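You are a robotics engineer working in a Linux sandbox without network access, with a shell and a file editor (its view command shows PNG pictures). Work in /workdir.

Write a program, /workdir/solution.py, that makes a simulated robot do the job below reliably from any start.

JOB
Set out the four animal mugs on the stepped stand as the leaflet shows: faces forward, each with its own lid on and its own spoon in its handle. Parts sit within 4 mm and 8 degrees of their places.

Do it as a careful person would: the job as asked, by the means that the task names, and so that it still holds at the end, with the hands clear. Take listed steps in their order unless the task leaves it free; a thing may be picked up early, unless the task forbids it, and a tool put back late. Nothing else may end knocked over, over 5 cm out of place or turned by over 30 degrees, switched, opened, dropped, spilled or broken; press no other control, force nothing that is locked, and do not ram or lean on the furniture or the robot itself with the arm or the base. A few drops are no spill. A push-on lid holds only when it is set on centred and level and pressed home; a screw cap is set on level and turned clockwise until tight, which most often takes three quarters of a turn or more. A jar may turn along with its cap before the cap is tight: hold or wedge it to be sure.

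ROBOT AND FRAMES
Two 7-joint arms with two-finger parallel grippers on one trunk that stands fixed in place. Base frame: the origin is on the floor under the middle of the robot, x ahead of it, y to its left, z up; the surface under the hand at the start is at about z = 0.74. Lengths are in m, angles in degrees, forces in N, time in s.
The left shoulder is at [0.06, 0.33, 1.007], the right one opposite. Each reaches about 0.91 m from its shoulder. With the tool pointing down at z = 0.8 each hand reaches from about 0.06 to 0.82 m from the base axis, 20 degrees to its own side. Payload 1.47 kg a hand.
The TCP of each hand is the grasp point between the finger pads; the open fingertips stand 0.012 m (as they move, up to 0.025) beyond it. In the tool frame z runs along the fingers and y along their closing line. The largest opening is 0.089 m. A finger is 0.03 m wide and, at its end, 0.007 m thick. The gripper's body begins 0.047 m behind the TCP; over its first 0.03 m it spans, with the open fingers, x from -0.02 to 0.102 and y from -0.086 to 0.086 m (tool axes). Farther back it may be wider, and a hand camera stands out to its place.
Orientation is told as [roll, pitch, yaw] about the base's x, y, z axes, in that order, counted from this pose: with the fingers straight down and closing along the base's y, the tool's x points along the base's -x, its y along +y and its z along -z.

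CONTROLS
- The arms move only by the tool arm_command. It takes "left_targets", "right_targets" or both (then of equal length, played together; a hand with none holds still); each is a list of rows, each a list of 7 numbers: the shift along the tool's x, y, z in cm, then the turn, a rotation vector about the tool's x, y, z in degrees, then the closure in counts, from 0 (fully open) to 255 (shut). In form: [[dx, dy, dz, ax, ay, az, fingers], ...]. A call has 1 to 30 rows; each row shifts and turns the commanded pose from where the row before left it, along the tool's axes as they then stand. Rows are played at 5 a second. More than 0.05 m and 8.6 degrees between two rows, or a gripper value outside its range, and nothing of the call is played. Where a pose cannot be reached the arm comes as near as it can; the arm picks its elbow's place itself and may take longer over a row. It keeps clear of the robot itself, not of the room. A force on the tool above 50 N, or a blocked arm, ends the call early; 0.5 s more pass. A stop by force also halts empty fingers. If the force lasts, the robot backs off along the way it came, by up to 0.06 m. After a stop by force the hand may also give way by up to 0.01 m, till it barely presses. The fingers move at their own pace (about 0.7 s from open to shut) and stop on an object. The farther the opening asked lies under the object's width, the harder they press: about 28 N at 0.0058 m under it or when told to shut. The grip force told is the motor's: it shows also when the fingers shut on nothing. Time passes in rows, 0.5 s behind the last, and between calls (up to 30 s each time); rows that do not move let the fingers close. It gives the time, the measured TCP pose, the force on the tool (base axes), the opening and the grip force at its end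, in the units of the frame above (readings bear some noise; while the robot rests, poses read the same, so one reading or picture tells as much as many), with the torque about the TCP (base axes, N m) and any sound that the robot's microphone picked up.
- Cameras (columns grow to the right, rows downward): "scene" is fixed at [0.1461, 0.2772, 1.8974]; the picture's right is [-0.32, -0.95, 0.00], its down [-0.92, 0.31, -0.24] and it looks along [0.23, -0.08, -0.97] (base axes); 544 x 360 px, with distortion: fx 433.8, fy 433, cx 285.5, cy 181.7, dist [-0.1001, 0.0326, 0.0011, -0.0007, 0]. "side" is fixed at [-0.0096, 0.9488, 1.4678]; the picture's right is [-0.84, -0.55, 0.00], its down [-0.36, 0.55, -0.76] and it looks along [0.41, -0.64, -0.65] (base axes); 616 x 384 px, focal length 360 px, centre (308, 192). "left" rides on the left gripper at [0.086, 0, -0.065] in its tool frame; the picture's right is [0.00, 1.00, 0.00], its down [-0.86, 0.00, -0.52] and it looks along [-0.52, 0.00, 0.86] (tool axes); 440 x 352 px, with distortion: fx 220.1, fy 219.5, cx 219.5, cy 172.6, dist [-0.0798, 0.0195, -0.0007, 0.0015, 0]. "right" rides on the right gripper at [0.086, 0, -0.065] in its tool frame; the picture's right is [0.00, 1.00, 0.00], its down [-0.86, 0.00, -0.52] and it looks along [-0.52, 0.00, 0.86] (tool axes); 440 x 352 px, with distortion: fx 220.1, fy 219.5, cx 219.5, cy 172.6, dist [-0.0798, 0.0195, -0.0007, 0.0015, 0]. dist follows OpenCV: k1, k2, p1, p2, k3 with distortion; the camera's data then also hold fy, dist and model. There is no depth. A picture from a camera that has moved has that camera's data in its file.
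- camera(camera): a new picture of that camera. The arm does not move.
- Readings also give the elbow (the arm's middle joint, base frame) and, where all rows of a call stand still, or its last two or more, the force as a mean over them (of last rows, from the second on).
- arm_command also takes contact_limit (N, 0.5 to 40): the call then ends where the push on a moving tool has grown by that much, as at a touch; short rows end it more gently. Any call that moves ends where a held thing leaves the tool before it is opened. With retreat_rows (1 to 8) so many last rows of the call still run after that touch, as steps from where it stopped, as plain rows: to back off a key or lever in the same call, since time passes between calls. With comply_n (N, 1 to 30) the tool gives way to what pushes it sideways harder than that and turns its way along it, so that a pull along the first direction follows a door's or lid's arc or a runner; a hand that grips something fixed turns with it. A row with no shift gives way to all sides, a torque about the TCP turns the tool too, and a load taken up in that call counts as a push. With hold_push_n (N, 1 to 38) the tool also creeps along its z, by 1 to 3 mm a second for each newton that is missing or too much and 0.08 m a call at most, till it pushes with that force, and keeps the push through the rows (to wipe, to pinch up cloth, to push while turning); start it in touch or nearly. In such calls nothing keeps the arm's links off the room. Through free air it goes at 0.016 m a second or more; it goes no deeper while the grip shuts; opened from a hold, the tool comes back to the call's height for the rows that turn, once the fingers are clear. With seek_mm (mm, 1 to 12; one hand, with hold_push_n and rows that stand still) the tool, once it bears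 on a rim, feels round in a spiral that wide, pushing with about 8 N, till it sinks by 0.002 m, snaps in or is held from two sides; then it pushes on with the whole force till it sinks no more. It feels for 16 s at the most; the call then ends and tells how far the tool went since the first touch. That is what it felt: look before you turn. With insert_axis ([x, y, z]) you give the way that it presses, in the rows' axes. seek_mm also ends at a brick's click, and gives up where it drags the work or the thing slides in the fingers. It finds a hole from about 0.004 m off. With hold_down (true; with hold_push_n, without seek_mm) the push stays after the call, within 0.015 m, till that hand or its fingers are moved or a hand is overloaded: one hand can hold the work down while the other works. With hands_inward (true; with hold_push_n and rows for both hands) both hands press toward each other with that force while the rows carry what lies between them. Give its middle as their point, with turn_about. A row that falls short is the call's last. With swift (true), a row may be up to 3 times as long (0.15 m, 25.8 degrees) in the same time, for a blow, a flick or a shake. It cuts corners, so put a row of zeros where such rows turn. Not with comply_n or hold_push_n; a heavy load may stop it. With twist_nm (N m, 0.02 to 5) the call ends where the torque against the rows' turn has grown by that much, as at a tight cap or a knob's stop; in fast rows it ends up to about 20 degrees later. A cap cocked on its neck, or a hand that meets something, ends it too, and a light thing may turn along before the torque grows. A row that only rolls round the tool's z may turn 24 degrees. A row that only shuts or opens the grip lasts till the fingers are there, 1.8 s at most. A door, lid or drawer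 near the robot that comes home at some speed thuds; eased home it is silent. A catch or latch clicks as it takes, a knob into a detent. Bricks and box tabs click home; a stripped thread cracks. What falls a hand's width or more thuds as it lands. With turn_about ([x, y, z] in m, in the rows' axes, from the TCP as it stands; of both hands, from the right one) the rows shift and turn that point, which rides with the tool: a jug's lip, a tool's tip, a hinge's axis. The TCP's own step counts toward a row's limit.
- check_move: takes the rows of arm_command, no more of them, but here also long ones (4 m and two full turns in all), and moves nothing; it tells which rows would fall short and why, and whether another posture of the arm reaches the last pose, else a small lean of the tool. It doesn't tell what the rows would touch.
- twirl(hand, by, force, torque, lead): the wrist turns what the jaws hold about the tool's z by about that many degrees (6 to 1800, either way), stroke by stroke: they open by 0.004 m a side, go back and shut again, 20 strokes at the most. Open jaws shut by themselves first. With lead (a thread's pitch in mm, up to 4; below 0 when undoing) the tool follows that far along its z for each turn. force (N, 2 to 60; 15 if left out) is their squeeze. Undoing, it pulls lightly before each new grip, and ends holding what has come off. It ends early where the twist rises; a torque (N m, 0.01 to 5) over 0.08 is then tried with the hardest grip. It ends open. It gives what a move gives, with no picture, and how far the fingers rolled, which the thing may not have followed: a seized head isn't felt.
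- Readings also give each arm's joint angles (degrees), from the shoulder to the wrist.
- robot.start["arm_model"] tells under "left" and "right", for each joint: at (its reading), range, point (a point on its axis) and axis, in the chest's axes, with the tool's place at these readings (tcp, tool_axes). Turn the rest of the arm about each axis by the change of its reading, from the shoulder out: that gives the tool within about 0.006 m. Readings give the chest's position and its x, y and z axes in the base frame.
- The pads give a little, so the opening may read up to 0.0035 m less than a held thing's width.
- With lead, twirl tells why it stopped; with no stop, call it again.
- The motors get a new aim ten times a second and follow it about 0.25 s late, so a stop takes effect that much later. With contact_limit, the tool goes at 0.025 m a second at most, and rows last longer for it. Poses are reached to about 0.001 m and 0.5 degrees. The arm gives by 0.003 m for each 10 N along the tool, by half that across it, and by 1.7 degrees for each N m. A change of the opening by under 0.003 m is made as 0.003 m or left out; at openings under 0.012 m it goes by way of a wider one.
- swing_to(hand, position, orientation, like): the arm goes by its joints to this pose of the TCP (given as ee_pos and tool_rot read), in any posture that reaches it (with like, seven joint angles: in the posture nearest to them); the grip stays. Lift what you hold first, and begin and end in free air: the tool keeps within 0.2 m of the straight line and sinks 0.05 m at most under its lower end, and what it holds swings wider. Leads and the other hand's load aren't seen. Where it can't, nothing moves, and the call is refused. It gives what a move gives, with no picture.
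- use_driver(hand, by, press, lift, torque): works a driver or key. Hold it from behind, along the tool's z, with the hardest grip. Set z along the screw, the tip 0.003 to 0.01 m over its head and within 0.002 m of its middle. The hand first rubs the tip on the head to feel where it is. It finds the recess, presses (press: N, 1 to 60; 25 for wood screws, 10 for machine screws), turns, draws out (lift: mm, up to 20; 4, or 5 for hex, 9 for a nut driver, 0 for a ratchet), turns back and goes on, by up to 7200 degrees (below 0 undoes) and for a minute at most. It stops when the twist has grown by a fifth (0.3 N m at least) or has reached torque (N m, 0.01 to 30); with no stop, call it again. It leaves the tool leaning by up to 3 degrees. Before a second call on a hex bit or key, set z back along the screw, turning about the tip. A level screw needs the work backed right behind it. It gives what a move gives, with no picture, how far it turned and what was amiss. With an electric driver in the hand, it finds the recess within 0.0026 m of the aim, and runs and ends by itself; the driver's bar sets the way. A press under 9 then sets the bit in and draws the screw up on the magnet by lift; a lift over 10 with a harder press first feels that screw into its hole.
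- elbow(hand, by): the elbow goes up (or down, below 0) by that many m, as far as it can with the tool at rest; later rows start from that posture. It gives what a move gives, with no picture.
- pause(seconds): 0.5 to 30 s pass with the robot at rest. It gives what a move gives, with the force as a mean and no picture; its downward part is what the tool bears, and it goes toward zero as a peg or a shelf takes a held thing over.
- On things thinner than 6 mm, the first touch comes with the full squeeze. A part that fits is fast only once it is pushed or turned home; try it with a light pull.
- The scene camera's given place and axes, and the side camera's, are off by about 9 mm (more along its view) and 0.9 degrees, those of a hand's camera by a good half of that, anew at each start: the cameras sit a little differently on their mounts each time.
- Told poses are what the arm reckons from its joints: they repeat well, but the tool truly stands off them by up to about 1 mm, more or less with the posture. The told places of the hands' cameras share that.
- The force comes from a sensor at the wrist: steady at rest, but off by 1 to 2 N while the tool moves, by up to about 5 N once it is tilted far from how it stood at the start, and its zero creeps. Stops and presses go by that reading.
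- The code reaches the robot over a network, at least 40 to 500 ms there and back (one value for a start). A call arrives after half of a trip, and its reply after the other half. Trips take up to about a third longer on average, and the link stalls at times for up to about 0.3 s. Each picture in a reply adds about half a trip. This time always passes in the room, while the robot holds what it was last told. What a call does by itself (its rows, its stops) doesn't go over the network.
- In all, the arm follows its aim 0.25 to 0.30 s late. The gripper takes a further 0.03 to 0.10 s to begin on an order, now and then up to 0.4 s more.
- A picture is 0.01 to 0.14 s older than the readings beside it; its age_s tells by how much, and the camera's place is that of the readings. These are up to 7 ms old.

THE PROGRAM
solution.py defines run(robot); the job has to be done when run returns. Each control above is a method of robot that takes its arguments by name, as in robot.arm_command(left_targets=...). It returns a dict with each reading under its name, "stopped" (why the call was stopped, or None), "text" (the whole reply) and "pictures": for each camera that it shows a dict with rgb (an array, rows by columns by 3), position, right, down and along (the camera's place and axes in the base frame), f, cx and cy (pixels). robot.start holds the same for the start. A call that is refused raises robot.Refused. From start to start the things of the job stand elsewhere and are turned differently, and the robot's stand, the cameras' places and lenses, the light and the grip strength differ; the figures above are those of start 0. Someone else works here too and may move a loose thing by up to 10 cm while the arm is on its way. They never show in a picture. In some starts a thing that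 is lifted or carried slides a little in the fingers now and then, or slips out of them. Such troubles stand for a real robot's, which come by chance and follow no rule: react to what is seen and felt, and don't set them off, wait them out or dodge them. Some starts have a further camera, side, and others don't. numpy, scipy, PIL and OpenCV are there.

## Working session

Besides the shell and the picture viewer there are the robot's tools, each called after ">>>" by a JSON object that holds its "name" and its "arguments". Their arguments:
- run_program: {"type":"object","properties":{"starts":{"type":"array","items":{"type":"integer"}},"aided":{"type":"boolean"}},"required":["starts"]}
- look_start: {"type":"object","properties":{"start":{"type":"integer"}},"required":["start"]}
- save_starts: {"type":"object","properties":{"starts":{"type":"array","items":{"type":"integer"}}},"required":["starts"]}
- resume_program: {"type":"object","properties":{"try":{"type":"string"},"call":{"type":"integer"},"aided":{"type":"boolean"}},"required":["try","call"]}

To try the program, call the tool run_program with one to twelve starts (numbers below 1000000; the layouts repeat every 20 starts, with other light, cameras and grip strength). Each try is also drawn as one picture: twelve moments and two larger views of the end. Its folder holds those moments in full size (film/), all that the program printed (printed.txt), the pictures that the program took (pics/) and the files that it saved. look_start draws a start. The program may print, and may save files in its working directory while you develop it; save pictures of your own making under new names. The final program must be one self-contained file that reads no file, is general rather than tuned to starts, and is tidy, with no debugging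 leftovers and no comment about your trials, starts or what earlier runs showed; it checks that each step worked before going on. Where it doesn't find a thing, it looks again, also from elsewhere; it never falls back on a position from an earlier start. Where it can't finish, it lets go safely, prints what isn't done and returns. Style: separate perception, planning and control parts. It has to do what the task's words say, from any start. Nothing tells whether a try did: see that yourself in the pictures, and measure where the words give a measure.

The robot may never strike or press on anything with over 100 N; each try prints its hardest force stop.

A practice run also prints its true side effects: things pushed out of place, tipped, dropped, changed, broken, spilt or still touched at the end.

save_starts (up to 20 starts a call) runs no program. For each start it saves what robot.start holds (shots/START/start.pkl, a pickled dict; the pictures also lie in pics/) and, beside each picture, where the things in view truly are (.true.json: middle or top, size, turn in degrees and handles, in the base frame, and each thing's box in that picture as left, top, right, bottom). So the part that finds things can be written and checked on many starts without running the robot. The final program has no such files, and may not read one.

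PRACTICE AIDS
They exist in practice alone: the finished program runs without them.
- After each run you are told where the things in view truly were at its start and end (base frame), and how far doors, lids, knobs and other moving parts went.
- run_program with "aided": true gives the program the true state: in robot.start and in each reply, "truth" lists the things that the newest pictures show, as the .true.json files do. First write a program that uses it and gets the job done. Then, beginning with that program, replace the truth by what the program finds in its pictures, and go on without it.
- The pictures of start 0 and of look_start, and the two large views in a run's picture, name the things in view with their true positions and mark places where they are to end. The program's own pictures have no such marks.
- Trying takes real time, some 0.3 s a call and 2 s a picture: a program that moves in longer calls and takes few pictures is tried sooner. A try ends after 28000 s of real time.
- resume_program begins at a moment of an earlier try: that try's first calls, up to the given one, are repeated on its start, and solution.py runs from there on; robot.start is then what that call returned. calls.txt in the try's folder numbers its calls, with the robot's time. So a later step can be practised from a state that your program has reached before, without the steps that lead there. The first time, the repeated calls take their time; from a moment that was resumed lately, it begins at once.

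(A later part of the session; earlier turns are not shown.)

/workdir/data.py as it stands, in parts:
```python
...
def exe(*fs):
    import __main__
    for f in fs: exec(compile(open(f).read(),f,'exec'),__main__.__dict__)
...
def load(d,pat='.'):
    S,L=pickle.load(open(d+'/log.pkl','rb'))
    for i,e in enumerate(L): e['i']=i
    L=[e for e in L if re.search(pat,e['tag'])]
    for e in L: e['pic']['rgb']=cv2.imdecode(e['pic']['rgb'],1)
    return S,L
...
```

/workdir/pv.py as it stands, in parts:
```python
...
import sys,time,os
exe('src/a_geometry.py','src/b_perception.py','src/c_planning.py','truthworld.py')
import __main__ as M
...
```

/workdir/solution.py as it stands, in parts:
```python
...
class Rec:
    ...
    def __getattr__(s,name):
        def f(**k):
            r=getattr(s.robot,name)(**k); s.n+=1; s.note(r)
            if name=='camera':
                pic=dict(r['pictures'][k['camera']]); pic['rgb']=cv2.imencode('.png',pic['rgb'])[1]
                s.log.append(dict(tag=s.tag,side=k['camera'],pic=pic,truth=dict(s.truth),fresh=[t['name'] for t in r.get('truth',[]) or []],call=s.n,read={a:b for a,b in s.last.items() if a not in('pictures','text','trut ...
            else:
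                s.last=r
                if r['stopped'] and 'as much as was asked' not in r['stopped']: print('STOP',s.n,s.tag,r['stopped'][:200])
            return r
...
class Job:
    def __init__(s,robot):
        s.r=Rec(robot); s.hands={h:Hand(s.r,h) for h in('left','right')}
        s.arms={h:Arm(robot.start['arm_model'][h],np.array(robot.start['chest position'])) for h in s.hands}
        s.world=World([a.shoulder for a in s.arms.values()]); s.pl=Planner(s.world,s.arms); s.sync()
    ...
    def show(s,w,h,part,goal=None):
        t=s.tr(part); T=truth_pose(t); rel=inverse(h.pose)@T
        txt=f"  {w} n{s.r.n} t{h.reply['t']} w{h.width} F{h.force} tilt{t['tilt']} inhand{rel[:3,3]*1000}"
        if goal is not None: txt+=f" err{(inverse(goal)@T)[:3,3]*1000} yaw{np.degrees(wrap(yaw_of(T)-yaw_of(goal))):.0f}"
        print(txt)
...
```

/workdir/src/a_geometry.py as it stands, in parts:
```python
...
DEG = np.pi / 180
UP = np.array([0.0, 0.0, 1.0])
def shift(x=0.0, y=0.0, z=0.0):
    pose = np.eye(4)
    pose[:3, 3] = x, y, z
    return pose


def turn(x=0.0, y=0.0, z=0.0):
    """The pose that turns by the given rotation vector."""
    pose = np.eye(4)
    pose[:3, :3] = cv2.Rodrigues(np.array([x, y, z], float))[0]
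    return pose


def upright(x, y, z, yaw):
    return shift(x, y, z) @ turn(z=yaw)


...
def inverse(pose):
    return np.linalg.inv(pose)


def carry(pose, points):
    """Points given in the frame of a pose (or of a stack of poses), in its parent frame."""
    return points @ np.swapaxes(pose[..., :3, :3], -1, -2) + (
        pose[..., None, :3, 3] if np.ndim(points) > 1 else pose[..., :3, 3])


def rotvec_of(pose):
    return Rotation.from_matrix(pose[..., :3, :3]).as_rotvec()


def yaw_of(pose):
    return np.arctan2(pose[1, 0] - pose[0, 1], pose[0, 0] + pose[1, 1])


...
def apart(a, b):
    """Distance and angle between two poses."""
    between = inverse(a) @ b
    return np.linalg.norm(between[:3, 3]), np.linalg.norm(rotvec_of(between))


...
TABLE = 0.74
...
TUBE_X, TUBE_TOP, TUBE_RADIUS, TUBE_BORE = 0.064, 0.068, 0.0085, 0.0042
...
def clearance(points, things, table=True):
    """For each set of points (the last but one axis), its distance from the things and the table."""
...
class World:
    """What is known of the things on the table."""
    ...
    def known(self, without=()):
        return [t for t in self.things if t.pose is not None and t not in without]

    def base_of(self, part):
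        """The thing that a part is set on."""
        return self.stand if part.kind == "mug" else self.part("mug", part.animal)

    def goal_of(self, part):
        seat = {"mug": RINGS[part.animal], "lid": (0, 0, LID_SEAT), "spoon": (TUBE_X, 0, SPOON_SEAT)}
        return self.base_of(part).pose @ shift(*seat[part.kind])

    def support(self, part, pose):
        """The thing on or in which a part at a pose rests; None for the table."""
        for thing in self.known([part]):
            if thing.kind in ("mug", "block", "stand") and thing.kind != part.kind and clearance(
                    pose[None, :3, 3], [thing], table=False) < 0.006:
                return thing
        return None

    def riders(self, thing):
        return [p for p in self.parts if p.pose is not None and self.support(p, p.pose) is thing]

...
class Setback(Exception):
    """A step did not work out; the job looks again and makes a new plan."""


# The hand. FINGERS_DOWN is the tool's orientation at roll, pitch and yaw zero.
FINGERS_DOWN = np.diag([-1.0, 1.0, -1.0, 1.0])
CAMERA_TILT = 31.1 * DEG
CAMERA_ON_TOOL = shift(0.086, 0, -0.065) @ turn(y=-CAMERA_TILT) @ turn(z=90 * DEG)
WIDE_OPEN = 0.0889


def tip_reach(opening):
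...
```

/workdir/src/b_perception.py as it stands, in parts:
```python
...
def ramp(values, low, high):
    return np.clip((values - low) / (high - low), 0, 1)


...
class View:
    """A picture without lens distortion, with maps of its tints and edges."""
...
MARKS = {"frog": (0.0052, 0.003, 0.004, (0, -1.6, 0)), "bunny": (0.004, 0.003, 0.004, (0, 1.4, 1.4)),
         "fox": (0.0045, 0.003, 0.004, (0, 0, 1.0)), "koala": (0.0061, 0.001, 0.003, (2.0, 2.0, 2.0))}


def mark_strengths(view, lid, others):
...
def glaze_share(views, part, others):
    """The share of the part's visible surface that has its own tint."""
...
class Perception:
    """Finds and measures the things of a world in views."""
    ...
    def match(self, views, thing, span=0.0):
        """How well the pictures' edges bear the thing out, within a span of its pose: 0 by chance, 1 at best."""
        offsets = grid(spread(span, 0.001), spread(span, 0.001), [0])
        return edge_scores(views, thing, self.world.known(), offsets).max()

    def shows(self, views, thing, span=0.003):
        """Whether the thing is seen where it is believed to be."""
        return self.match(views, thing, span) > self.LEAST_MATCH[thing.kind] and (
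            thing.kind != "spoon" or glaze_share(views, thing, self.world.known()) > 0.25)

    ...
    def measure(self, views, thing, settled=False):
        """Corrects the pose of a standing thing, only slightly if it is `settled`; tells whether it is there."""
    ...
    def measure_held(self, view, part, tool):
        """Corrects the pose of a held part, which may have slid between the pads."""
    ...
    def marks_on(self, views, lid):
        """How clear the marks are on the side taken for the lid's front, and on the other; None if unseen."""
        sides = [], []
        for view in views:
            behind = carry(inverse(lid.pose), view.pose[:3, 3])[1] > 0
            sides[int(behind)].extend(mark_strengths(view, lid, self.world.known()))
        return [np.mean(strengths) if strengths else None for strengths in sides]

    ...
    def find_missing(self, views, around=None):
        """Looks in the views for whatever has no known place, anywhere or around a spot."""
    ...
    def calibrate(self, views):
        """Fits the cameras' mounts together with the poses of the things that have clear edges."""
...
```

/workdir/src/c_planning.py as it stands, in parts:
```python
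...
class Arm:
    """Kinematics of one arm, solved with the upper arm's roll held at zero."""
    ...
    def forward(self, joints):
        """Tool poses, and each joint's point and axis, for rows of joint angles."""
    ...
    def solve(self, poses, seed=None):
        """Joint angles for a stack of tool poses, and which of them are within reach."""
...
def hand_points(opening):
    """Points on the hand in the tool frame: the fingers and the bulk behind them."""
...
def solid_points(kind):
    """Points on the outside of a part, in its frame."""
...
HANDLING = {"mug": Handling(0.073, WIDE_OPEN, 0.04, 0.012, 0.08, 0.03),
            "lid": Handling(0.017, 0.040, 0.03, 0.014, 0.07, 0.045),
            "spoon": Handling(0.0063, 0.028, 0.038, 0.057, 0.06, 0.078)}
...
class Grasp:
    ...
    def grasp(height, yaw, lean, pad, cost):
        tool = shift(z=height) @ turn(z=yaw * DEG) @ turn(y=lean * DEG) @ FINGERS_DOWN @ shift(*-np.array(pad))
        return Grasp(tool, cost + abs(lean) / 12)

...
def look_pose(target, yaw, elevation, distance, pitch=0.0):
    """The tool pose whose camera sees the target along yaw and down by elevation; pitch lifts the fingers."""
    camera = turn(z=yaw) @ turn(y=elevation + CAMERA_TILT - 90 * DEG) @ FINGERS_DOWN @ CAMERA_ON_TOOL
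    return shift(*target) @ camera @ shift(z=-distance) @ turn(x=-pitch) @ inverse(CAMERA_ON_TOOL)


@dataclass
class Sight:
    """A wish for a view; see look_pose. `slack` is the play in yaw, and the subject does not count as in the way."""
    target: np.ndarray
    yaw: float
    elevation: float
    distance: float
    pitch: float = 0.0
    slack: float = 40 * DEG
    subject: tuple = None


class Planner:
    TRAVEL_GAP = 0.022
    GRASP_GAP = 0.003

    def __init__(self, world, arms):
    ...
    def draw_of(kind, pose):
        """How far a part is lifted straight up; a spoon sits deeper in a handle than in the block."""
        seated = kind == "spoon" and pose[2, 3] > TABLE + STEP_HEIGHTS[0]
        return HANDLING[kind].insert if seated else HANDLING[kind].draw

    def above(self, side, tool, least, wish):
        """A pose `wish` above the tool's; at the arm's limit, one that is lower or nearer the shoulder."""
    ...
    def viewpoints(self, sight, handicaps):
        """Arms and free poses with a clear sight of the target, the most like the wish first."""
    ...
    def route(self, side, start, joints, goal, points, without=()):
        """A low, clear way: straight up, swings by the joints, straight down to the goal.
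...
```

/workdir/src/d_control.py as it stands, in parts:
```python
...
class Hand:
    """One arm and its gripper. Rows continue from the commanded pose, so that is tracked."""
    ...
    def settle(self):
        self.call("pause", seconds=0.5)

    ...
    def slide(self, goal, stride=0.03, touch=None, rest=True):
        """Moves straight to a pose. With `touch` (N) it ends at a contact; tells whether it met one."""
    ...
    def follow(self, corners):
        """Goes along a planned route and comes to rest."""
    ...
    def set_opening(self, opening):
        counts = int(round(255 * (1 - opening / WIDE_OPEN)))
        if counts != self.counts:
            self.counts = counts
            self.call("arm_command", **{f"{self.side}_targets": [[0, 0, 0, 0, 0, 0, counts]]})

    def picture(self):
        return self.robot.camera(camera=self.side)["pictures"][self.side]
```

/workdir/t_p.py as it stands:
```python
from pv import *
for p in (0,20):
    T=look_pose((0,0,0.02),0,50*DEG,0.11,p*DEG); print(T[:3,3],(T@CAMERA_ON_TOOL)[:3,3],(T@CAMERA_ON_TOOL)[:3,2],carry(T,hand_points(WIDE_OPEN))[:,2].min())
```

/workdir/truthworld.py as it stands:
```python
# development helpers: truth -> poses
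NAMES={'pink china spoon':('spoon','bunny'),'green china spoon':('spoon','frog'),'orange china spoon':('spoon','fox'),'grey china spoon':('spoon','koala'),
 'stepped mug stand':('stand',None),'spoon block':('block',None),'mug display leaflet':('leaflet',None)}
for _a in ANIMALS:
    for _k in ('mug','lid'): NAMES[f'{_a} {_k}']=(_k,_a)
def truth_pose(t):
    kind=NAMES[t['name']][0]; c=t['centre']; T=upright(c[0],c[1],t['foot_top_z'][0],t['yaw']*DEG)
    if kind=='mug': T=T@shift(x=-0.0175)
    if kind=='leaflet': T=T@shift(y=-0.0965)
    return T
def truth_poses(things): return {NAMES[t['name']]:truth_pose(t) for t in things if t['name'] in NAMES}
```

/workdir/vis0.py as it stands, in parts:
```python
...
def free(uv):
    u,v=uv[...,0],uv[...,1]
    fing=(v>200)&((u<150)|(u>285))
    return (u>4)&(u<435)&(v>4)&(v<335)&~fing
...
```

```bash
cd /workdir
python - <<'E'
def sub(path, old, new):
    s=open(path).read()
    assert s.count(old)==1, (path, old, s.count(old))
    open(path,'w').write(s.replace(old,new))
C='src/c_planning.py'
sub(C,'''    camera = turn(z=yaw) @ turn(y=elevation + CAMERA_TILT - 90 * DEG) @ FINGERS_DOWN @ CAMERA_ON_TOOL
    return shift(*target) @ camera @ shift(z=-distance) @ turn(x=-pitch) @ inverse(CAMERA_ON_TOOL)
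''','''    camera = turn(z=yaw) @ turn(y=elevation + CAMERA_TILT - 90 * DEG) @ FINGERS_DOWN @ CAMERA_ON_TOOL
    camera[:3, 3] = target
    return camera @ shift(z=-distance) @ turn(x=-pitch) @ inverse(CAMERA_ON_TOOL)


def tool_pose(x, y, z, yaw, lean=0):
    """A tool pose with the fingers down or leaning toward the camera; the angles are in degrees."""
    return upright(x, y, z, yaw * DEG) @ turn(y=lean * DEG) @ FINGERS_DOWN


# Where each hand waits while the other works, and from where it overlooks the table, high above all on it.
PARKING = {"left": tool_pose(0.22, 0.68, 1.13, 200), "right": tool_pose(0.22, -0.66, 1.13, 150)}
OVERVIEWS = {
    "right": [tool_pose(0.30, -0.08, 1.18, 0, 3), tool_pose(0.42, 0.05, 1.18, -90, 6),
              tool_pose(0.55, -0.22, 1.2, 180, 26), tool_pose(0.50, 0.02, 1.2, 180, 26)],
    "left": [tool_pose(0.30, 0.26, 1.18, 20, 3), tool_pose(0.30, 0.58, 1.18, 5, 3),
             tool_pose(0.55, 0.64, 1.2, 180, 26), tool_pose(0.55, 0.40, 1.2, 180, 26),
             tool_pose(0.50, 0.15, 1.2, 180, 26), tool_pose(0.42, -0.05, 1.18, 270, 15)],
}
''')
E
python t_p.py
cat > src/e_job.py <<'E'


# =============================================================================
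# The job
# =============================================================================

class Rig:
    """The two hands with their cameras; one works while the other waits aside."""

    def __init__(self, robot):
        self.hands = {side: Hand(robot, side) for side in ("left", "right")}
        chest = np.array(robot.start["chest position"])
        arms = {side: Arm(robot.start["arm_model"][side], chest) for side in self.hands}
        self.world = World([arm.shoulder for arm in arms.values()])
        self.planner, self.perception = Planner(self.world, arms), Perception(self.world)
        self.glare = dict.fromkeys(self.hands, 0.0)

    def handicaps(self):
        """What speaks against each hand: that it is parked, or that its pictures are washed out."""
        return {side: hand.parked + 6 * ramp(self.glare[side], 0.1, 0.3) for side, hand in self.hands.items()}

    def fly(self, hand, goal, load=None):
        points = hand_points(hand.width)
        if load:
            points = np.vstack([points, carry(inverse(hand.pose) @ load.pose, solid_points(load.kind))])
        hand.follow(self.planner.route(hand.side, hand.aim, hand.joints, goal, points, [load]))

    def park(self, hand):
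        if not hand.parked:
            self.fly(hand, PARKING[hand.side])
            hand.parked = True

    def visit(self, hand, goal, opening=WIDE_OPEN):
        """Takes an empty hand to a pose, where it looks. The fingers are as narrow as may be on the way."""
        for other in self.hands.values():
            if other is not hand:
                self.park(other)
        if opening < hand.width:
            hand.set_opening(opening)
        self.fly(hand, goal)
        hand.set_opening(opening)
        return self.look(hand)

    def look(self, hand):
        view = View(self.perception.cameras[hand.side], hand.picture(), hand.width)
        self.glare[hand.side] += 0.3 * (1 - view.legible.sum() / view.free.sum() - self.glare[hand.side])
        return view

    def look_at(self, sight, side=None):
        """A list with one view that is like the wished one, or with none if there is no such view."""
        handicaps = {side: 0} if side else self.handicaps()
        for side, pose in self.planner.viewpoints(sight, handicaps)[:24:6]:
            with contextlib.suppress(Setback):
                return [self.visit(self.hands[side], pose)]
        return []


class Scout:
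    """Chooses where to look, until what is needed has been seen."""

    def __init__(self, rig):
        self.rig, self.world, self.perception = rig, rig.world, rig.perception
        self.faced = set()  # the lids whose front is known

    def missing(self):
        return [thing for thing in self.world.things if thing.pose is None]

    def overlook(self):
        views = []
        for side, poses in OVERVIEWS.items():
            for pose in poses:
                with contextlib.suppress(Setback):
                    views.append(self.rig.visit(self.rig.hands[side], pose))
        return views

    def comb(self, views):
        """Looks at the table patch by patch, from other sides, for as long as something is missing."""
        for yaw, x in ((45, 0.35), (200, 0.6), (-60, 0.5)):
            if not self.missing():
                return
            for y in (-0.25, 0.05, 0.35, 0.65):
                views += self.rig.look_at(Sight(np.array([x, y, TABLE]), yaw * DEG, 70 * DEG, 0.46))
            self.perception.find_missing(views)

    def survey(self):
        """Finds all things and calibrates the cameras on them."""
        views = self.overlook()
        self.perception.find_missing(views)
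        if self.world.stand.pose is None or self.world.leaflet.pose is None:
            self.comb(views)
        if self.world.stand.pose is None:
            raise Setback("the stand is nowhere to be seen")
        spots = np.array([part.pose[:3, 3] for part in self.world.known() if part.kind in ("lid", "stand")])
        for side, target in (("left", self.world.stand.pose[:3, 3] + 0.04 * UP), ("right", spots.mean(0))):
            for yaw in (90, 180, 270, 0):
                views += self.rig.look_at(Sight(target, yaw * DEG, 60 * DEG, 0.36), side)
        self.perception.calibrate(views)
        self.perception.find_missing(views)
        self.comb(views)

    def find_again(self, thing):
        """Searches for a thing that is not where it was believed to be: near there at first, then everywhere."""
        around = thing.pose[:3, 3]
        self.forget(thing)
        views = []
        for yaw in (0, 90, 180, 270):
            views += self.rig.look_at(Sight(around + 0.04 * UP, yaw * DEG, 62 * DEG, 0.32))
            if len(views) > 1:
                self.perception.find_missing(views, around)
                if not self.missing():
                    return
        views += self.overlook()
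        self.perception.find_missing(views)
        self.comb(views)

    def forget(self, thing):
        for rider in self.world.riders(thing):
            self.forget(rider)
        self.faced.discard(thing)
        thing.pose = None

    def look_at_face(self, part, height, distance, pitch=0.0, behind=False):
        """Looks at the front or the back of a part."""
        yaw = yaw_of(part.pose) + (270 if behind else 90) * DEG
        subject = part, self.world.support(part, part.pose)
        return self.rig.look_at(Sight(part.pose[:3, 3] + height * UP, yaw, 48 * DEG, distance, pitch, 32 * DEG, subject))

    def study_lid(self, lid):
        """Tells a lid's front from its back by the marks on its ears."""
        views = []
        for distance, behind in itertools.product((0.12, 0.18), (False, True)):
            seen = self.look_at_face(lid, 0.02, distance, 20 * DEG, behind)
            if seen and not self.perception.measure(seen, lid):
                raise Astray(lid)
            views += seen
            front, back = self.perception.marks_on(views, lid)
            if front is not None and back is not None and abs(front - back) > 0.2:
                break
        if front is None and back is None:
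            raise Setback(f"the ears of the {lid} are not in sight")
        if (UNSEEN_MARKS if back is None else back) > (UNSEEN_MARKS if front is None else front):
            lid.pose = lid.pose @ turn(z=180 * DEG)
        self.faced.add(lid)

    def study_spoon(self, spoon):
        """Sees a spoon and its holder from the side that the hand's own view does not show."""
        holder = self.world.support(spoon, spoon.pose)
        for behind in (False, True):
            views = self.look_at_face(spoon, 0.06, 0.22, behind=behind)
            if views:
                there = self.perception.measure(views, holder, settled=holder.kind == "mug")
                if self.perception.shows(views, spoon):
                    return
                if not there:
                    raise Astray(holder)
        raise Astray(spoon)

    def study(self, part):
        """Takes the views that a part needs before it is picked up."""
        if part.kind == "lid" and part not in self.faced:
            self.study_lid(part)
        elif part.kind == "spoon":
            self.study_spoon(part)

    def confirm(self, view, part):
        """Checks in a hand's view from above that a part is where it is believed to be, and measures it."""
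        if part.kind != "spoon":
            if not self.perception.measure([view], part):
                raise Astray(part)
        else:
            holder = self.world.support(part, part.pose)
            if holder.kind == "block" and not self.perception.shows([view], holder):
                raise Astray(holder)

    def review(self):
        """Looks the display over from the front and the back; gives the parts that neither view shows."""
        stand = self.world.stand
        views = [view for yaw in (90, 270) for view in self.rig.look_at(
            Sight(stand.pose[:3, 3] + 0.09 * UP, yaw_of(stand.pose) + yaw * DEG, 55 * DEG, 0.3))]
        return [part for part in self.world.parts if part.pose is not None and part.kind != "mug"
                and not any(self.perception.shows([view], part) for view in views)]


class Handler:
    """Picks parts up and sets them down, checking each step."""
    PROBES = (0, 0.003, -0.003, 0.0055, -0.0055)  # along the line of sight, where a held spoon's tip is unsure

    def __init__(self, rig, scout):
        self.rig, self.scout = rig, scout
        self.world, self.planner, self.perception = rig.world, rig.planner, rig.perception

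    def move(self, part, goal):
        """Brings a part to a goal, or to a spot on the way there."""
        transfer = self.planner.transfer(part, goal, self.rig.handicaps())
        hand = self.rig.hands[transfer.side]
        self.reach_for(hand, part, transfer.grasp.tool)
        origin = part.pose
        try:
            self.lift(hand, part)
            self.set_down(hand, part, transfer.goal)
        except Setback:
            self.put_back(hand, part, origin)
            raise
        self.let_go(hand, part)
        if part.kind == "spoon":
            self.scout.study_spoon(part)
        else:
            self.scout.confirm(self.rig.look(hand), part)

    def reach_for(self, hand, part, grasp):
        """Brings the open fingers around a part, with a look before and after the way down."""
        handling, draw = HANDLING[part.kind], self.planner.draw_of(part.kind, part.pose)
        stand_off = self.planner.above(hand.side, part.pose @ grasp, draw, handling.stand_off)
        self.scout.confirm(self.rig.visit(hand, stand_off, handling.opening), part)
        hand.slide(shift(z=draw) @ part.pose @ grasp, rest=False)
        try:
            touched = hand.slide(part.pose @ grasp, touch=5)
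            self.scout.confirm(self.rig.look(hand), part)
            distance, angle = apart(hand.aim, part.pose @ grasp)
            if touched or distance > 0.003 or angle > 6 * DEG:
                raise Setback(f"the fingers did not come around the {part}")
        except Setback:
            self.withdraw(hand, part)
            raise

    def holds(self, hand, part):
        return abs(hand.width - HANDLING[part.kind].width) < 0.0035

    def lift(self, hand, part):
        self.grip = inverse(hand.pose) @ part.pose
        hand.set_opening(0)
        if not self.holds(hand, part):
            raise Astray(part)
        hand.slide(shift(z=self.planner.draw_of(part.kind, part.pose)) @ hand.aim, stride=0.015)

    def watch(self, hand, part):
        """Checks that a part is still held, and measures how."""
        part.pose = hand.pose @ self.grip
        if not self.holds(hand, part):
            raise Astray(part)
        view = self.rig.look(hand)
        self.perception.measure_held(view, part, hand.pose)
        self.grip = inverse(hand.pose) @ part.pose
        return view

    def set_down(self, hand, part, goal):
        """Carries a held part to a goal and lowers it until it is felt and seen to sit there."""
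        handling, base = HANDLING[part.kind], self.world.support(part, goal)
        part.pose = hand.pose @ self.grip
        hover = self.planner.above(hand.side, goal @ inverse(self.grip), handling.insert, handling.hover)
        self.rig.fly(hand, hover, part)
        for probe in self.PROBES if part.kind == "spoon" else (0, 0, 0):
            view = self.watch(hand, part)
            if base is not None:
                goal = self.seat_on(view, base, goal)
            aim = goal @ shift(x=probe) @ inverse(part.pose) @ hand.aim
            hand.slide(shift(z=handling.insert) @ aim)
            touched = hand.slide(shift(z=-0.012) @ aim, stride=0.003, touch=2.5)
            self.watch(hand, part)
            if touched and self.sits(part, goal):
                if part.kind == "spoon":
                    part.pose = goal
                else:
                    part.pose = upright(*part.pose[:2, 3], goal[2, 3], yaw_of(part.pose))
                return
            hand.slide(shift(z=(aim - hand.aim)[2, 3] + handling.insert) @ hand.aim, stride=0.015, rest=False)
            hand.slide(hover)
        raise Setback(f"the {part} does not go into its seat")

    def seat_on(self, view, base, goal):
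        """The goal on a base, as the view from above it shows the base."""
        seat = inverse(base.pose) @ goal
        if not (self.perception.shows([view], base) if base.kind == "stand"
                else self.perception.measure([view], base, settled=True)):
            raise Astray(base)
        return base.pose @ seat

    @staticmethod
    def sits(part, goal):
        error = inverse(goal) @ part.pose
        if part.kind == "spoon":
            return -0.006 < error[2, 3] < 0.012
        return np.hypot(*error[:2, 3]) < 0.002 and abs(error[2, 3]) < 0.0035 and abs(yaw_of(error)) < 3 * DEG

    def put_back(self, hand, part, origin):
        """After a setback, returns the part to where it came from, or else lowers it onto what is below."""
        hand.settle()
        if self.holds(hand, part):
            try:
                self.set_down(hand, part, origin)
                self.let_go(hand, part)
                return
            except Setback:
                if self.holds(hand, part):
                    with contextlib.suppress(Setback):
                        hand.slide(shift(z=TABLE - hand.aim[2, 3]) @ hand.aim, stride=0.004, touch=2.5)
        part.pose = hand.pose @ self.grip
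        self.let_go(hand, part)
        raise Astray(part)

    def let_go(self, hand, part):
        hand.set_opening(HANDLING[part.kind].opening)
        self.withdraw(hand, part)

    def withdraw(self, hand, part):
        handling = HANDLING[part.kind]
        hand.slide(shift(z=handling.draw) @ hand.aim, rest=False)
        hand.slide(self.planner.above(hand.side, hand.aim, 0, handling.stand_off - handling.draw))


class Job:
    """Sets the parts out in the leaflet's order, and puts right what has gone wrong."""
    ATTEMPTS = 6

    def __init__(self, robot):
        self.rig = Rig(robot)
        self.world, self.scout = self.rig.world, Scout(self.rig)
        self.handler = Handler(self.rig, self.scout)

    def in_place(self, part, share=1.0):
        """Whether a part has been seen in its place, within a share of the tolerance."""
        if part.pose is None or self.world.base_of(part).pose is None:
            return False
        if part.kind == "lid" and part not in self.scout.faced:
            return False
        error = inverse(self.world.goal_of(part)) @ part.pose
        points = np.array([[0, 0, 0], [TUBE_X * (part.kind == "mug"), 0, 0]])
        return (np.linalg.norm(carry(error, points) - points, axis=1).max() < 0.004 * share
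                and abs(yaw_of(error)) < 8 * DEG * share)

    def set_out(self, part):
        for attempt in range(self.ATTEMPTS):
            if part.pose is None or self.in_place(part, 0.55 if attempt < 3 else 0.85):
                return
            if part.kind != "mug" and not self.in_place(self.world.base_of(part)):
                return
            try:
                self.scout.study(part)
                if not self.in_place(part, 0.55):
                    self.handler.move(part, self.world.goal_of(part))
            except Astray as astray:
                self.scout.find_again(astray.thing)
            except Setback as setback:
                print(f"{part}: {setback}")

    def run(self):
        self.scout.survey()
        for _ in range(3):
            for part in self.world.parts:
                self.set_out(part)
            for part in self.scout.review():
                if part.pose is not None:
                    self.scout.find_again(part)
            if all(self.in_place(part) for part in self.world.parts):
                return

    def finish(self):
        for hand in self.rig.hands.values():
            with contextlib.suppress(Setback):
                self.rig.park(hand)
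        undone = [str(part) for part in self.world.parts if not self.in_place(part)]
        print("Not in place: " + ", ".join(undone) if undone else "All parts are in their places.")


def run(robot):
    job = Job(robot)
    try:
        job.run()
    except Setback as setback:
        print(f"Cannot go on: {setback}")
    job.finish()
E
python - <<'E'
def sub(path, old, new):
    s=open(path).read()
    assert s.count(old)==1, (path, old, s.count(old))
    open(path,'w').write(s.replace(old,new))
sub('/workdir/src/a_geometry.py','''    """A step did not work out; the job looks again and makes a new plan."""
''','''    """A step did not work out; the job looks again and makes a new plan."""


class Astray(Setback):
    """A thing is not where it was believed to be."""

    def __init__(self, thing):
        super().__init__(f"the {thing} is not where it was")
        self.thing = thing
''')
sub('/workdir/src/b_perception.py','''"koala": (0.0061, 0.001, 0.003, (2.0, 2.0, 2.0))}
''','''"koala": (0.0061, 0.001, 0.003, (2.0, 2.0, 2.0))}
UNSEEN_MARKS = 0.35  # between a front's strength and a back's
''')
E
cat > dev_wrap.py <<'E'


# ---------------- development logging (not part of the final program) ----------------
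import pickle, sys, time, traceback, builtins
np.set_printoptions(precision=1,suppress=True,linewidth=200)
_out=open('dev.txt','w')
def log(*a): builtins.print(*a,file=_out,flush=True)
def print(*a): builtins.print(*a); log('PRINT',*a)
def _six(T): return np.r_[1000*T[:3,3],np.degrees(rotvec_of(T))]
def _stack():
    f=sys._getframe(2); names=[]; part=None
    while f:
        n=f.f_code.co_name
        if n in('overlook','comb','survey','find_again','study_lid','study_spoon','review','reach_for','watch','set_down','put_back','move','set_out','visit','lift'): names.append(n)
        if n=='set_out': part=f.f_locals.get('part')
        f=f.f_back
    return (str(part).replace(' ','_')+':' if part else '')+'/'.join(n for n in names[::-1] if n!='set_out')
class Rec:
    def __init__(s,robot):
        s.robot=robot; s.start=robot.start; s.Refused=robot.Refused; s.log=[]; s.truth={}; s.last=robot.start; s.n=0; s.note(robot.start); s.job=None; s.fresh=[]
    def note(s,r):
        for t in r.get('truth',[]) or []: s.truth[t['name']]=t
    def __getattr__(s,name):
        def f(**k):
            try: r=getattr(s.robot,name)(**k)
            except s.Refused as e: s.n+=1; log('  REFUSED',s.n,_stack(),str(e)[:150]); raise
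            s.n+=1; s.note(r)
            if name=='camera':
                pic=dict(r['pictures'][k['camera']]); pic['rgb']=cv2.imencode('.png',pic['rgb'])[1]; s.fresh=[t['name'] for t in r.get('truth',[]) or []]
                s.log.append(dict(tag=_stack(),side=k['camera'],pic=pic,truth=dict(s.truth),fresh=s.fresh,call=s.n,read={a:b for a,b in s.last.items() if a not in('pictures','text','truth','arm_model')},
                    belief={(t.kind,t.animal):t.pose for t in s.job.world.things},mounts={a:(c.mount,c.wood,c.calibrated) for a,c in s.job.rig.perception.cameras.items()}))
            else:
                s.last=r
                if r['stopped'] and not ('as much as was asked' in r['stopped'] and 'set_down' in _stack()): log('  STOP',s.n,_stack(),r['stopped'][:200])
            return r
        return f
    def err(s,thing):
        ts=[t for n,t in s.truth.items() if NAMES.get(n)==(thing.kind,thing.animal)]
        if not ts or thing.pose is None: return ''
        P=thing.pose
        if thing.kind=='spoon': P=P@shift(z=.055); P=upright(P[0,3],P[1,3],P[2,3]-.055,yaw_of(P))
        e=_six(inverse(truth_pose(ts[0]))@P); return f"err{e[[0,1,2,5]]}"+(f" TILT{ts[0]['tilt']}" if ts[0]['tilt']>2 else '')+('' if ts[0]['name'] in s.fresh else ' (old)')
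R=None
def _wrap(cls,name,after):
    orig=getattr(cls,name)
    def f(self,*a,**k):
        pre=[x.pose if isinstance(x,Thing) else None for x in a]
        try: r=orig(self,*a,**k)
        except Setback as e:
            if name in('move','study','survey'): log(f'  SETBACK {name} n{R.n} p{len(R.log)-1}:',e)
            raise
        after(self,r,pre,*a,**k); return r
    setattr(cls,name,f)
_m=[0]
def _refine(self,r,pre,*a,**k): _m[0]=r
_wrap(Perception,'refine',_refine)
def _at(): return f'n{R.n} p{len(R.log)-1}'
_wrap(Perception,'measure',lambda s,r,pre,views,t,settled=False: log(f"  {_at()} measure {t} {'ok' if r else 'FAIL'} m{_m[0]:.2f} d{_six(inverse(pre[1])@t.pose)[[0,1,5]]} {R.err(t)}"))
_wrap(Perception,'shows',lambda s,r,pre,views,t,span=0.003: log(f"  {_at()} shows {t} {'ok' if r else 'FAIL'} m{s.match(views,t,span):.2f}"+(f" g{glaze_share(views,t,s.world.known()):.2f}" if t.animal else '')+f" {R.err(t)}"))
_wrap(Perception,'measure_held',lambda s,r,pre,view,t,tool: log(f"  {_at()} held {t} m{s.match([view],t):.2f} d{_six(inverse(pre[1])@t.pose)} togoal{_six(inverse(s.world.goal_of(t))@t.pose)} {R.err(t)}"))
_wrap(Perception,'marks_on',lambda s,r,pre,views,t: log(f"  {_at()} marks {t}",[None if x is None else round(float(x),2) for x in r]))
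_wrap(Perception,'find_missing',lambda s,r,pre,views,around=None: log(f"  {_at()} find_missing({len(views)}) still missing:",[str(t) for t in s.world.things if t.pose is None]))
_wrap(Planner,'transfer',lambda s,r,pre,part,goal,h: log(f"{part} {r.side} grasp{np.round(Rotation.from_matrix((r.grasp.tool@FINGERS_DOWN)[:3,:3]).as_euler('xyz',degrees=True))} cost{r.cost:.1f}"+(' RELAY' if r.goal is not goal else ''),'t',R.last['t']))
def _survey(s,r,pre):
    log('survey',_at(),'glare',{k:round(float(v),2) for k,v in s.rig.glare.items()},[_six(c.mount) for c in s.perception.cameras.values()])
    log('   ',' | '.join(f"{t} {R.err(t).replace(' (old)','')}" for t in s.world.things if R.err(t)))
_wrap(Scout,'survey',_survey)
_wrap(Scout,'study',lambda *a: None)
_wrap(Scout,'find_again',lambda s,r,pre,t: log(f"  {_at()} FIND_AGAIN {t}",'NOT FOUND' if t.pose is None else f"d{_six(inverse(pre[0])@t.pose)} {R.err(t)}"))
_wrap(Handler,'move',lambda s,r,pre,t,goal: log(f"  {_at()} placed {t} togoal{_six(inverse(s.world.goal_of(t))@t.pose)[[0,1,2,5]]}"))
_wrap(Rig,'look_at',lambda s,r,pre,*a: r or log(f'  {_at()} NOVIEW',_stack()))
_init=Job.__init__
def _init2(self,robot): _init(self,robot); robot.job=self
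Job.__init__=_init2
_run=run
def run(robot):
    global R
    R=Rec(robot); t0=time.process_time()
    try: _run(R)
    except Exception: print(traceback.format_exc())
    log('end',_at(),'t',R.last['t'],'cpu',round(time.process_time()-t0))
    if R.truth:
        P=truth_poses(R.truth.values()); w=World([])
        for t in w.things: t.pose=P.get((t.kind,t.animal))
        log('TRUE',' | '.join(f"{t} {_six(inverse(w.goal_of(t))@t.pose)[[0,1,2,5]]}" for t in w.parts))
    pickle.dump((robot.start,R.log),open('log.pkl','wb'))
E
cat > build.sh <<'E'
#!/bin/bash
cd /workdir
cat src/a_geometry.py src/b_perception.py src/c_planning.py src/d_control.py src/e_job.py > final.py
if [ "$1" = final ]; then cp final.py solution.py; else cat final.py truthworld.py dev_wrap.py $2 > solution.py; fi
python -m py_compile solution.py && wc -l solution.py
E
chmod +x build.sh; ./build.sh; python -m pyflakes final.py 2>&1 | head
```

```text
[ 0.02 -0.    0.05] [-0.07 -0.    0.1 ] [ 0.64 -0.   -0.77] 0.039176930547351246
[0.04 0.   0.09] [-0.07  0.    0.1 ] [ 0.87  0.   -0.5 ] 0.07116762488445899
1824 solution.py
python3.13: No module named pyflakes
```

```bash
cd /workdir; export OMP_NUM_THREADS=1 OPENBLAS_NUM_THREADS=1; wc -l src/*
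cat > t_route.py <<'E'
from pv import *
import json
exe('src/d_control.py')
class Rb: pass
for d in sorted(glob.glob('shots/*')):
    S=pickle.load(open(d+'/start.pkl','rb')); r=Rb(); r.start=S
    T={}
    for f in glob.glob(d+'/pics/*.true.json'):
        j=json.load(open(f)); j=j if isinstance(j,list) else j.get('things',j)
        for t in j: T[t['name']]=t
    tw=World([]); P=truth_poses(T.values())
    for t in tw.things: t.pose=P.get((t.kind,t.animal))
    arms={s:Arm(S['arm_model'][s],np.array(S['chest position'])) for s in('left','right')}
    pl=Planner(World([a.shoulder for a in arms.values()]),arms); out=[]
    for s,seq in (('left',[PARKING['left']]+OVERVIEWS['left']),('right',OVERVIEWS['right']+[PARKING['right']])):
        h=M.Hand(r,s); pose,q=h.pose,h.joints; low=9; gap=9
        for g in seq:
            for p,j in pl.route(s,pose,q,g,hand_points(WIDE_OPEN)):
                if j is None: j=arms[s].solve(p[None],q)[0][0]
                pts=carry(arms[s].forward(np.linspace(q,j,20))[0],hand_points(WIDE_OPEN)); low=min(low,pts[...,2].min()); gap=min(gap,clearance(pts,tw.known()).min()); pose,q=p,j
        out.append((round(float(low),3),round(float(gap),3)))
    print(d[6:],out,tw.leaflet.pose is not None,end=' ; ')
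E
python t_route.py
```

```text
  247 src/a_geometry.py
  647 src/b_perception.py
  346 src/c_planning.py
  116 src/d_control.py
  371 src/e_job.py
 1727 totalTraceback (most recent call last):
  File "/workdir/t_route.py", line 18, in <module>
    for p,j in pl.route(s,pose,q,g,hand_points(WIDE_OPEN)):
               ~~~~~~~~^^^^^^^^^^^^^^^^^^^^^^^^^^^^^^^^^^^
  File "src/c_planning.py", line 300, in route
    raise Setback(f"the {side} arm cannot reach that pose")
Setback: the left arm cannot reach that pose
```

>>> {"name": "run_program", "arguments": {"starts": [200,201], "aided": true}}

```text
start 200: the program ran to its end; ended at 758 s after 421 calls; force stops 0; side effects: none; picture: runs/012_start200/film.png
truly, at the start (base frame, m): stepped mug stand middle [0.39, 0.209, 0.773], turned -89.0 degrees; bunny mug middle [0.286, 0.487, 0.776], turned -118.0 degrees; bunny lid middle [0.303, -0.253, 0.762], turned 124.0 degrees; pink china spoon middle [0.489, -0.064, 0.803], turned -90.0 degrees; frog mug middle [0.587, 0.589, 0.776], turned 134.0 degrees; frog lid middle [0.262, -0.033, 0.758], turned -83.0 degrees; green china spoon middle [0.489, -0.168, 0.803], turned -90.0 degrees; fox mug middle [0.445, 0.481, 0.776], turned -123.0 degrees; fox lid middle [0.387, -0.134, 0.758], turned -82.0 degrees; orange china spoon middle [0.489, -0.116, 0.803], turned -90.0 degrees; koala mug middle [0.333, 0.696, 0.776], turned -18.0 degrees; koala lid middle [0.655, -0.025, 0.758], turned -176.0 degrees; grey china spoon middle [0.489, -0.012, 0.803], turned -90.0 degrees; spoon block middle [0.49, -0.09, 0.758], turned -90.0 degrees
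truly, at the end (base frame, m): stepped mug stand middle [0.39, 0.209, 0.773], turned -89.0 degrees; bunny mug middle [0.449, 0.288, 0.838], turned -89.0 degrees; bunny lid middle [0.449, 0.306, 0.889], turned -90.0 degrees; pink china spoon middle [0.449, 0.241, 0.877], turned -89.0 degrees; frog mug middle [0.452, 0.132, 0.838], turned -89.0 degrees; frog lid middle [0.452, 0.15, 0.885], turned -91.0 degrees; green china spoon middle [0.452, 0.086, 0.877], turned -89.0 degrees; fox mug middle [0.334, 0.285, 0.8], turned -87.0 degrees; fox lid middle [0.334, 0.304, 0.847], turned -88.0 degrees; orange china spoon middle [0.336, 0.24, 0.839], turned -89.0 degrees; koala mug middle [0.338, 0.129, 0.8], turned -90.0 degrees; koala lid middle [0.338, 0.148, 0.847], turned -90.0 degrees; grey china spoon middle [0.337, 0.083, 0.839], turned -90.0 degrees; red glass pane middle [0.355, -0.645, 0.794], turned -90.0 degrees; red glass pane middle [0.355, -0.725, 0.794], turned -90.0 degrees; red glass pane middle [0.355, -0.805, 0.794], turned -90.0 degrees
All parts are in their places.

start 201: the program ran to its end; ended at 580 s after 392 calls; force stops 0; side effects: none; picture: runs/012_start201/film.png
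truly, at the start (base frame, m): stepped mug stand middle [0.403, 0.19, 0.773], turned 4.0 degrees; bunny mug middle [0.291, 0.486, 0.776], turned -119.0 degrees; bunny lid middle [0.393, -0.208, 0.762], turned 0.0 degrees; pink china spoon middle [0.488, -0.04, 0.803], turned -93.0 degrees; frog mug middle [0.511, 0.625, 0.776], turned -161.0 degrees; frog lid middle [0.267, -0.025, 0.758], turned -90.0 degrees; green china spoon middle [0.483, -0.144, 0.803], turned -93.0 degrees; fox mug middle [0.547, 0.44, 0.776], turned 109.0 degrees; fox lid middle [0.579, -0.038, 0.758], turned -3.0 degrees; orange china spoon middle [0.485, -0.092, 0.803], turned -93.0 degrees; koala mug middle [0.315, 0.668, 0.776], turned -174.0 degrees; koala lid middle [0.386, -0.018, 0.758], turned -90.0 degrees; grey china spoon middle [0.491, 0.012, 0.803], turned -93.0 degrees; spoon block middle [0.488, -0.066, 0.758], turned -93.0 degrees; mug display leaflet middle [0.737, 0.11, 0.873], turned -90.0 degrees
truly, at the end (base frame, m): stepped mug stand middle [0.403, 0.19, 0.773], turned 4.0 degrees; bunny mug middle [0.321, 0.245, 0.838], turned 4.0 degrees; bunny lid middle [0.304, 0.245, 0.889], turned 4.0 degrees; pink china spoon middle [0.368, 0.248, 0.877], turned 4.0 degrees; frog mug middle [0.476, 0.257, 0.838], turned 5.0 degrees; frog lid middle [0.46, 0.255, 0.885], turned 5.0 degrees; green china spoon middle [0.522, 0.262, 0.877], turned 4.0 degrees; fox mug middle [0.33, 0.129, 0.8], turned 4.0 degrees; fox lid middle [0.312, 0.128, 0.847], turned 3.0 degrees; orange china spoon middle [0.376, 0.132, 0.839], turned 4.0 degrees; koala mug middle [0.486, 0.141, 0.8], turned 4.0 degrees; koala lid middle [0.468, 0.14, 0.847], turned 4.0 degrees; grey china spoon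 middle [0.532, 0.145, 0.839], turned 4.0 degrees; red glass pane middle [0.355, -0.645, 0.794], turned -90.0 degrees; red glass pane middle [0.355, -0.725, 0.794], turned -90.0 degrees; red glass pane middle [0.355, -0.805, 0.794], turned -90.0 degrees
All parts are in their places.
```

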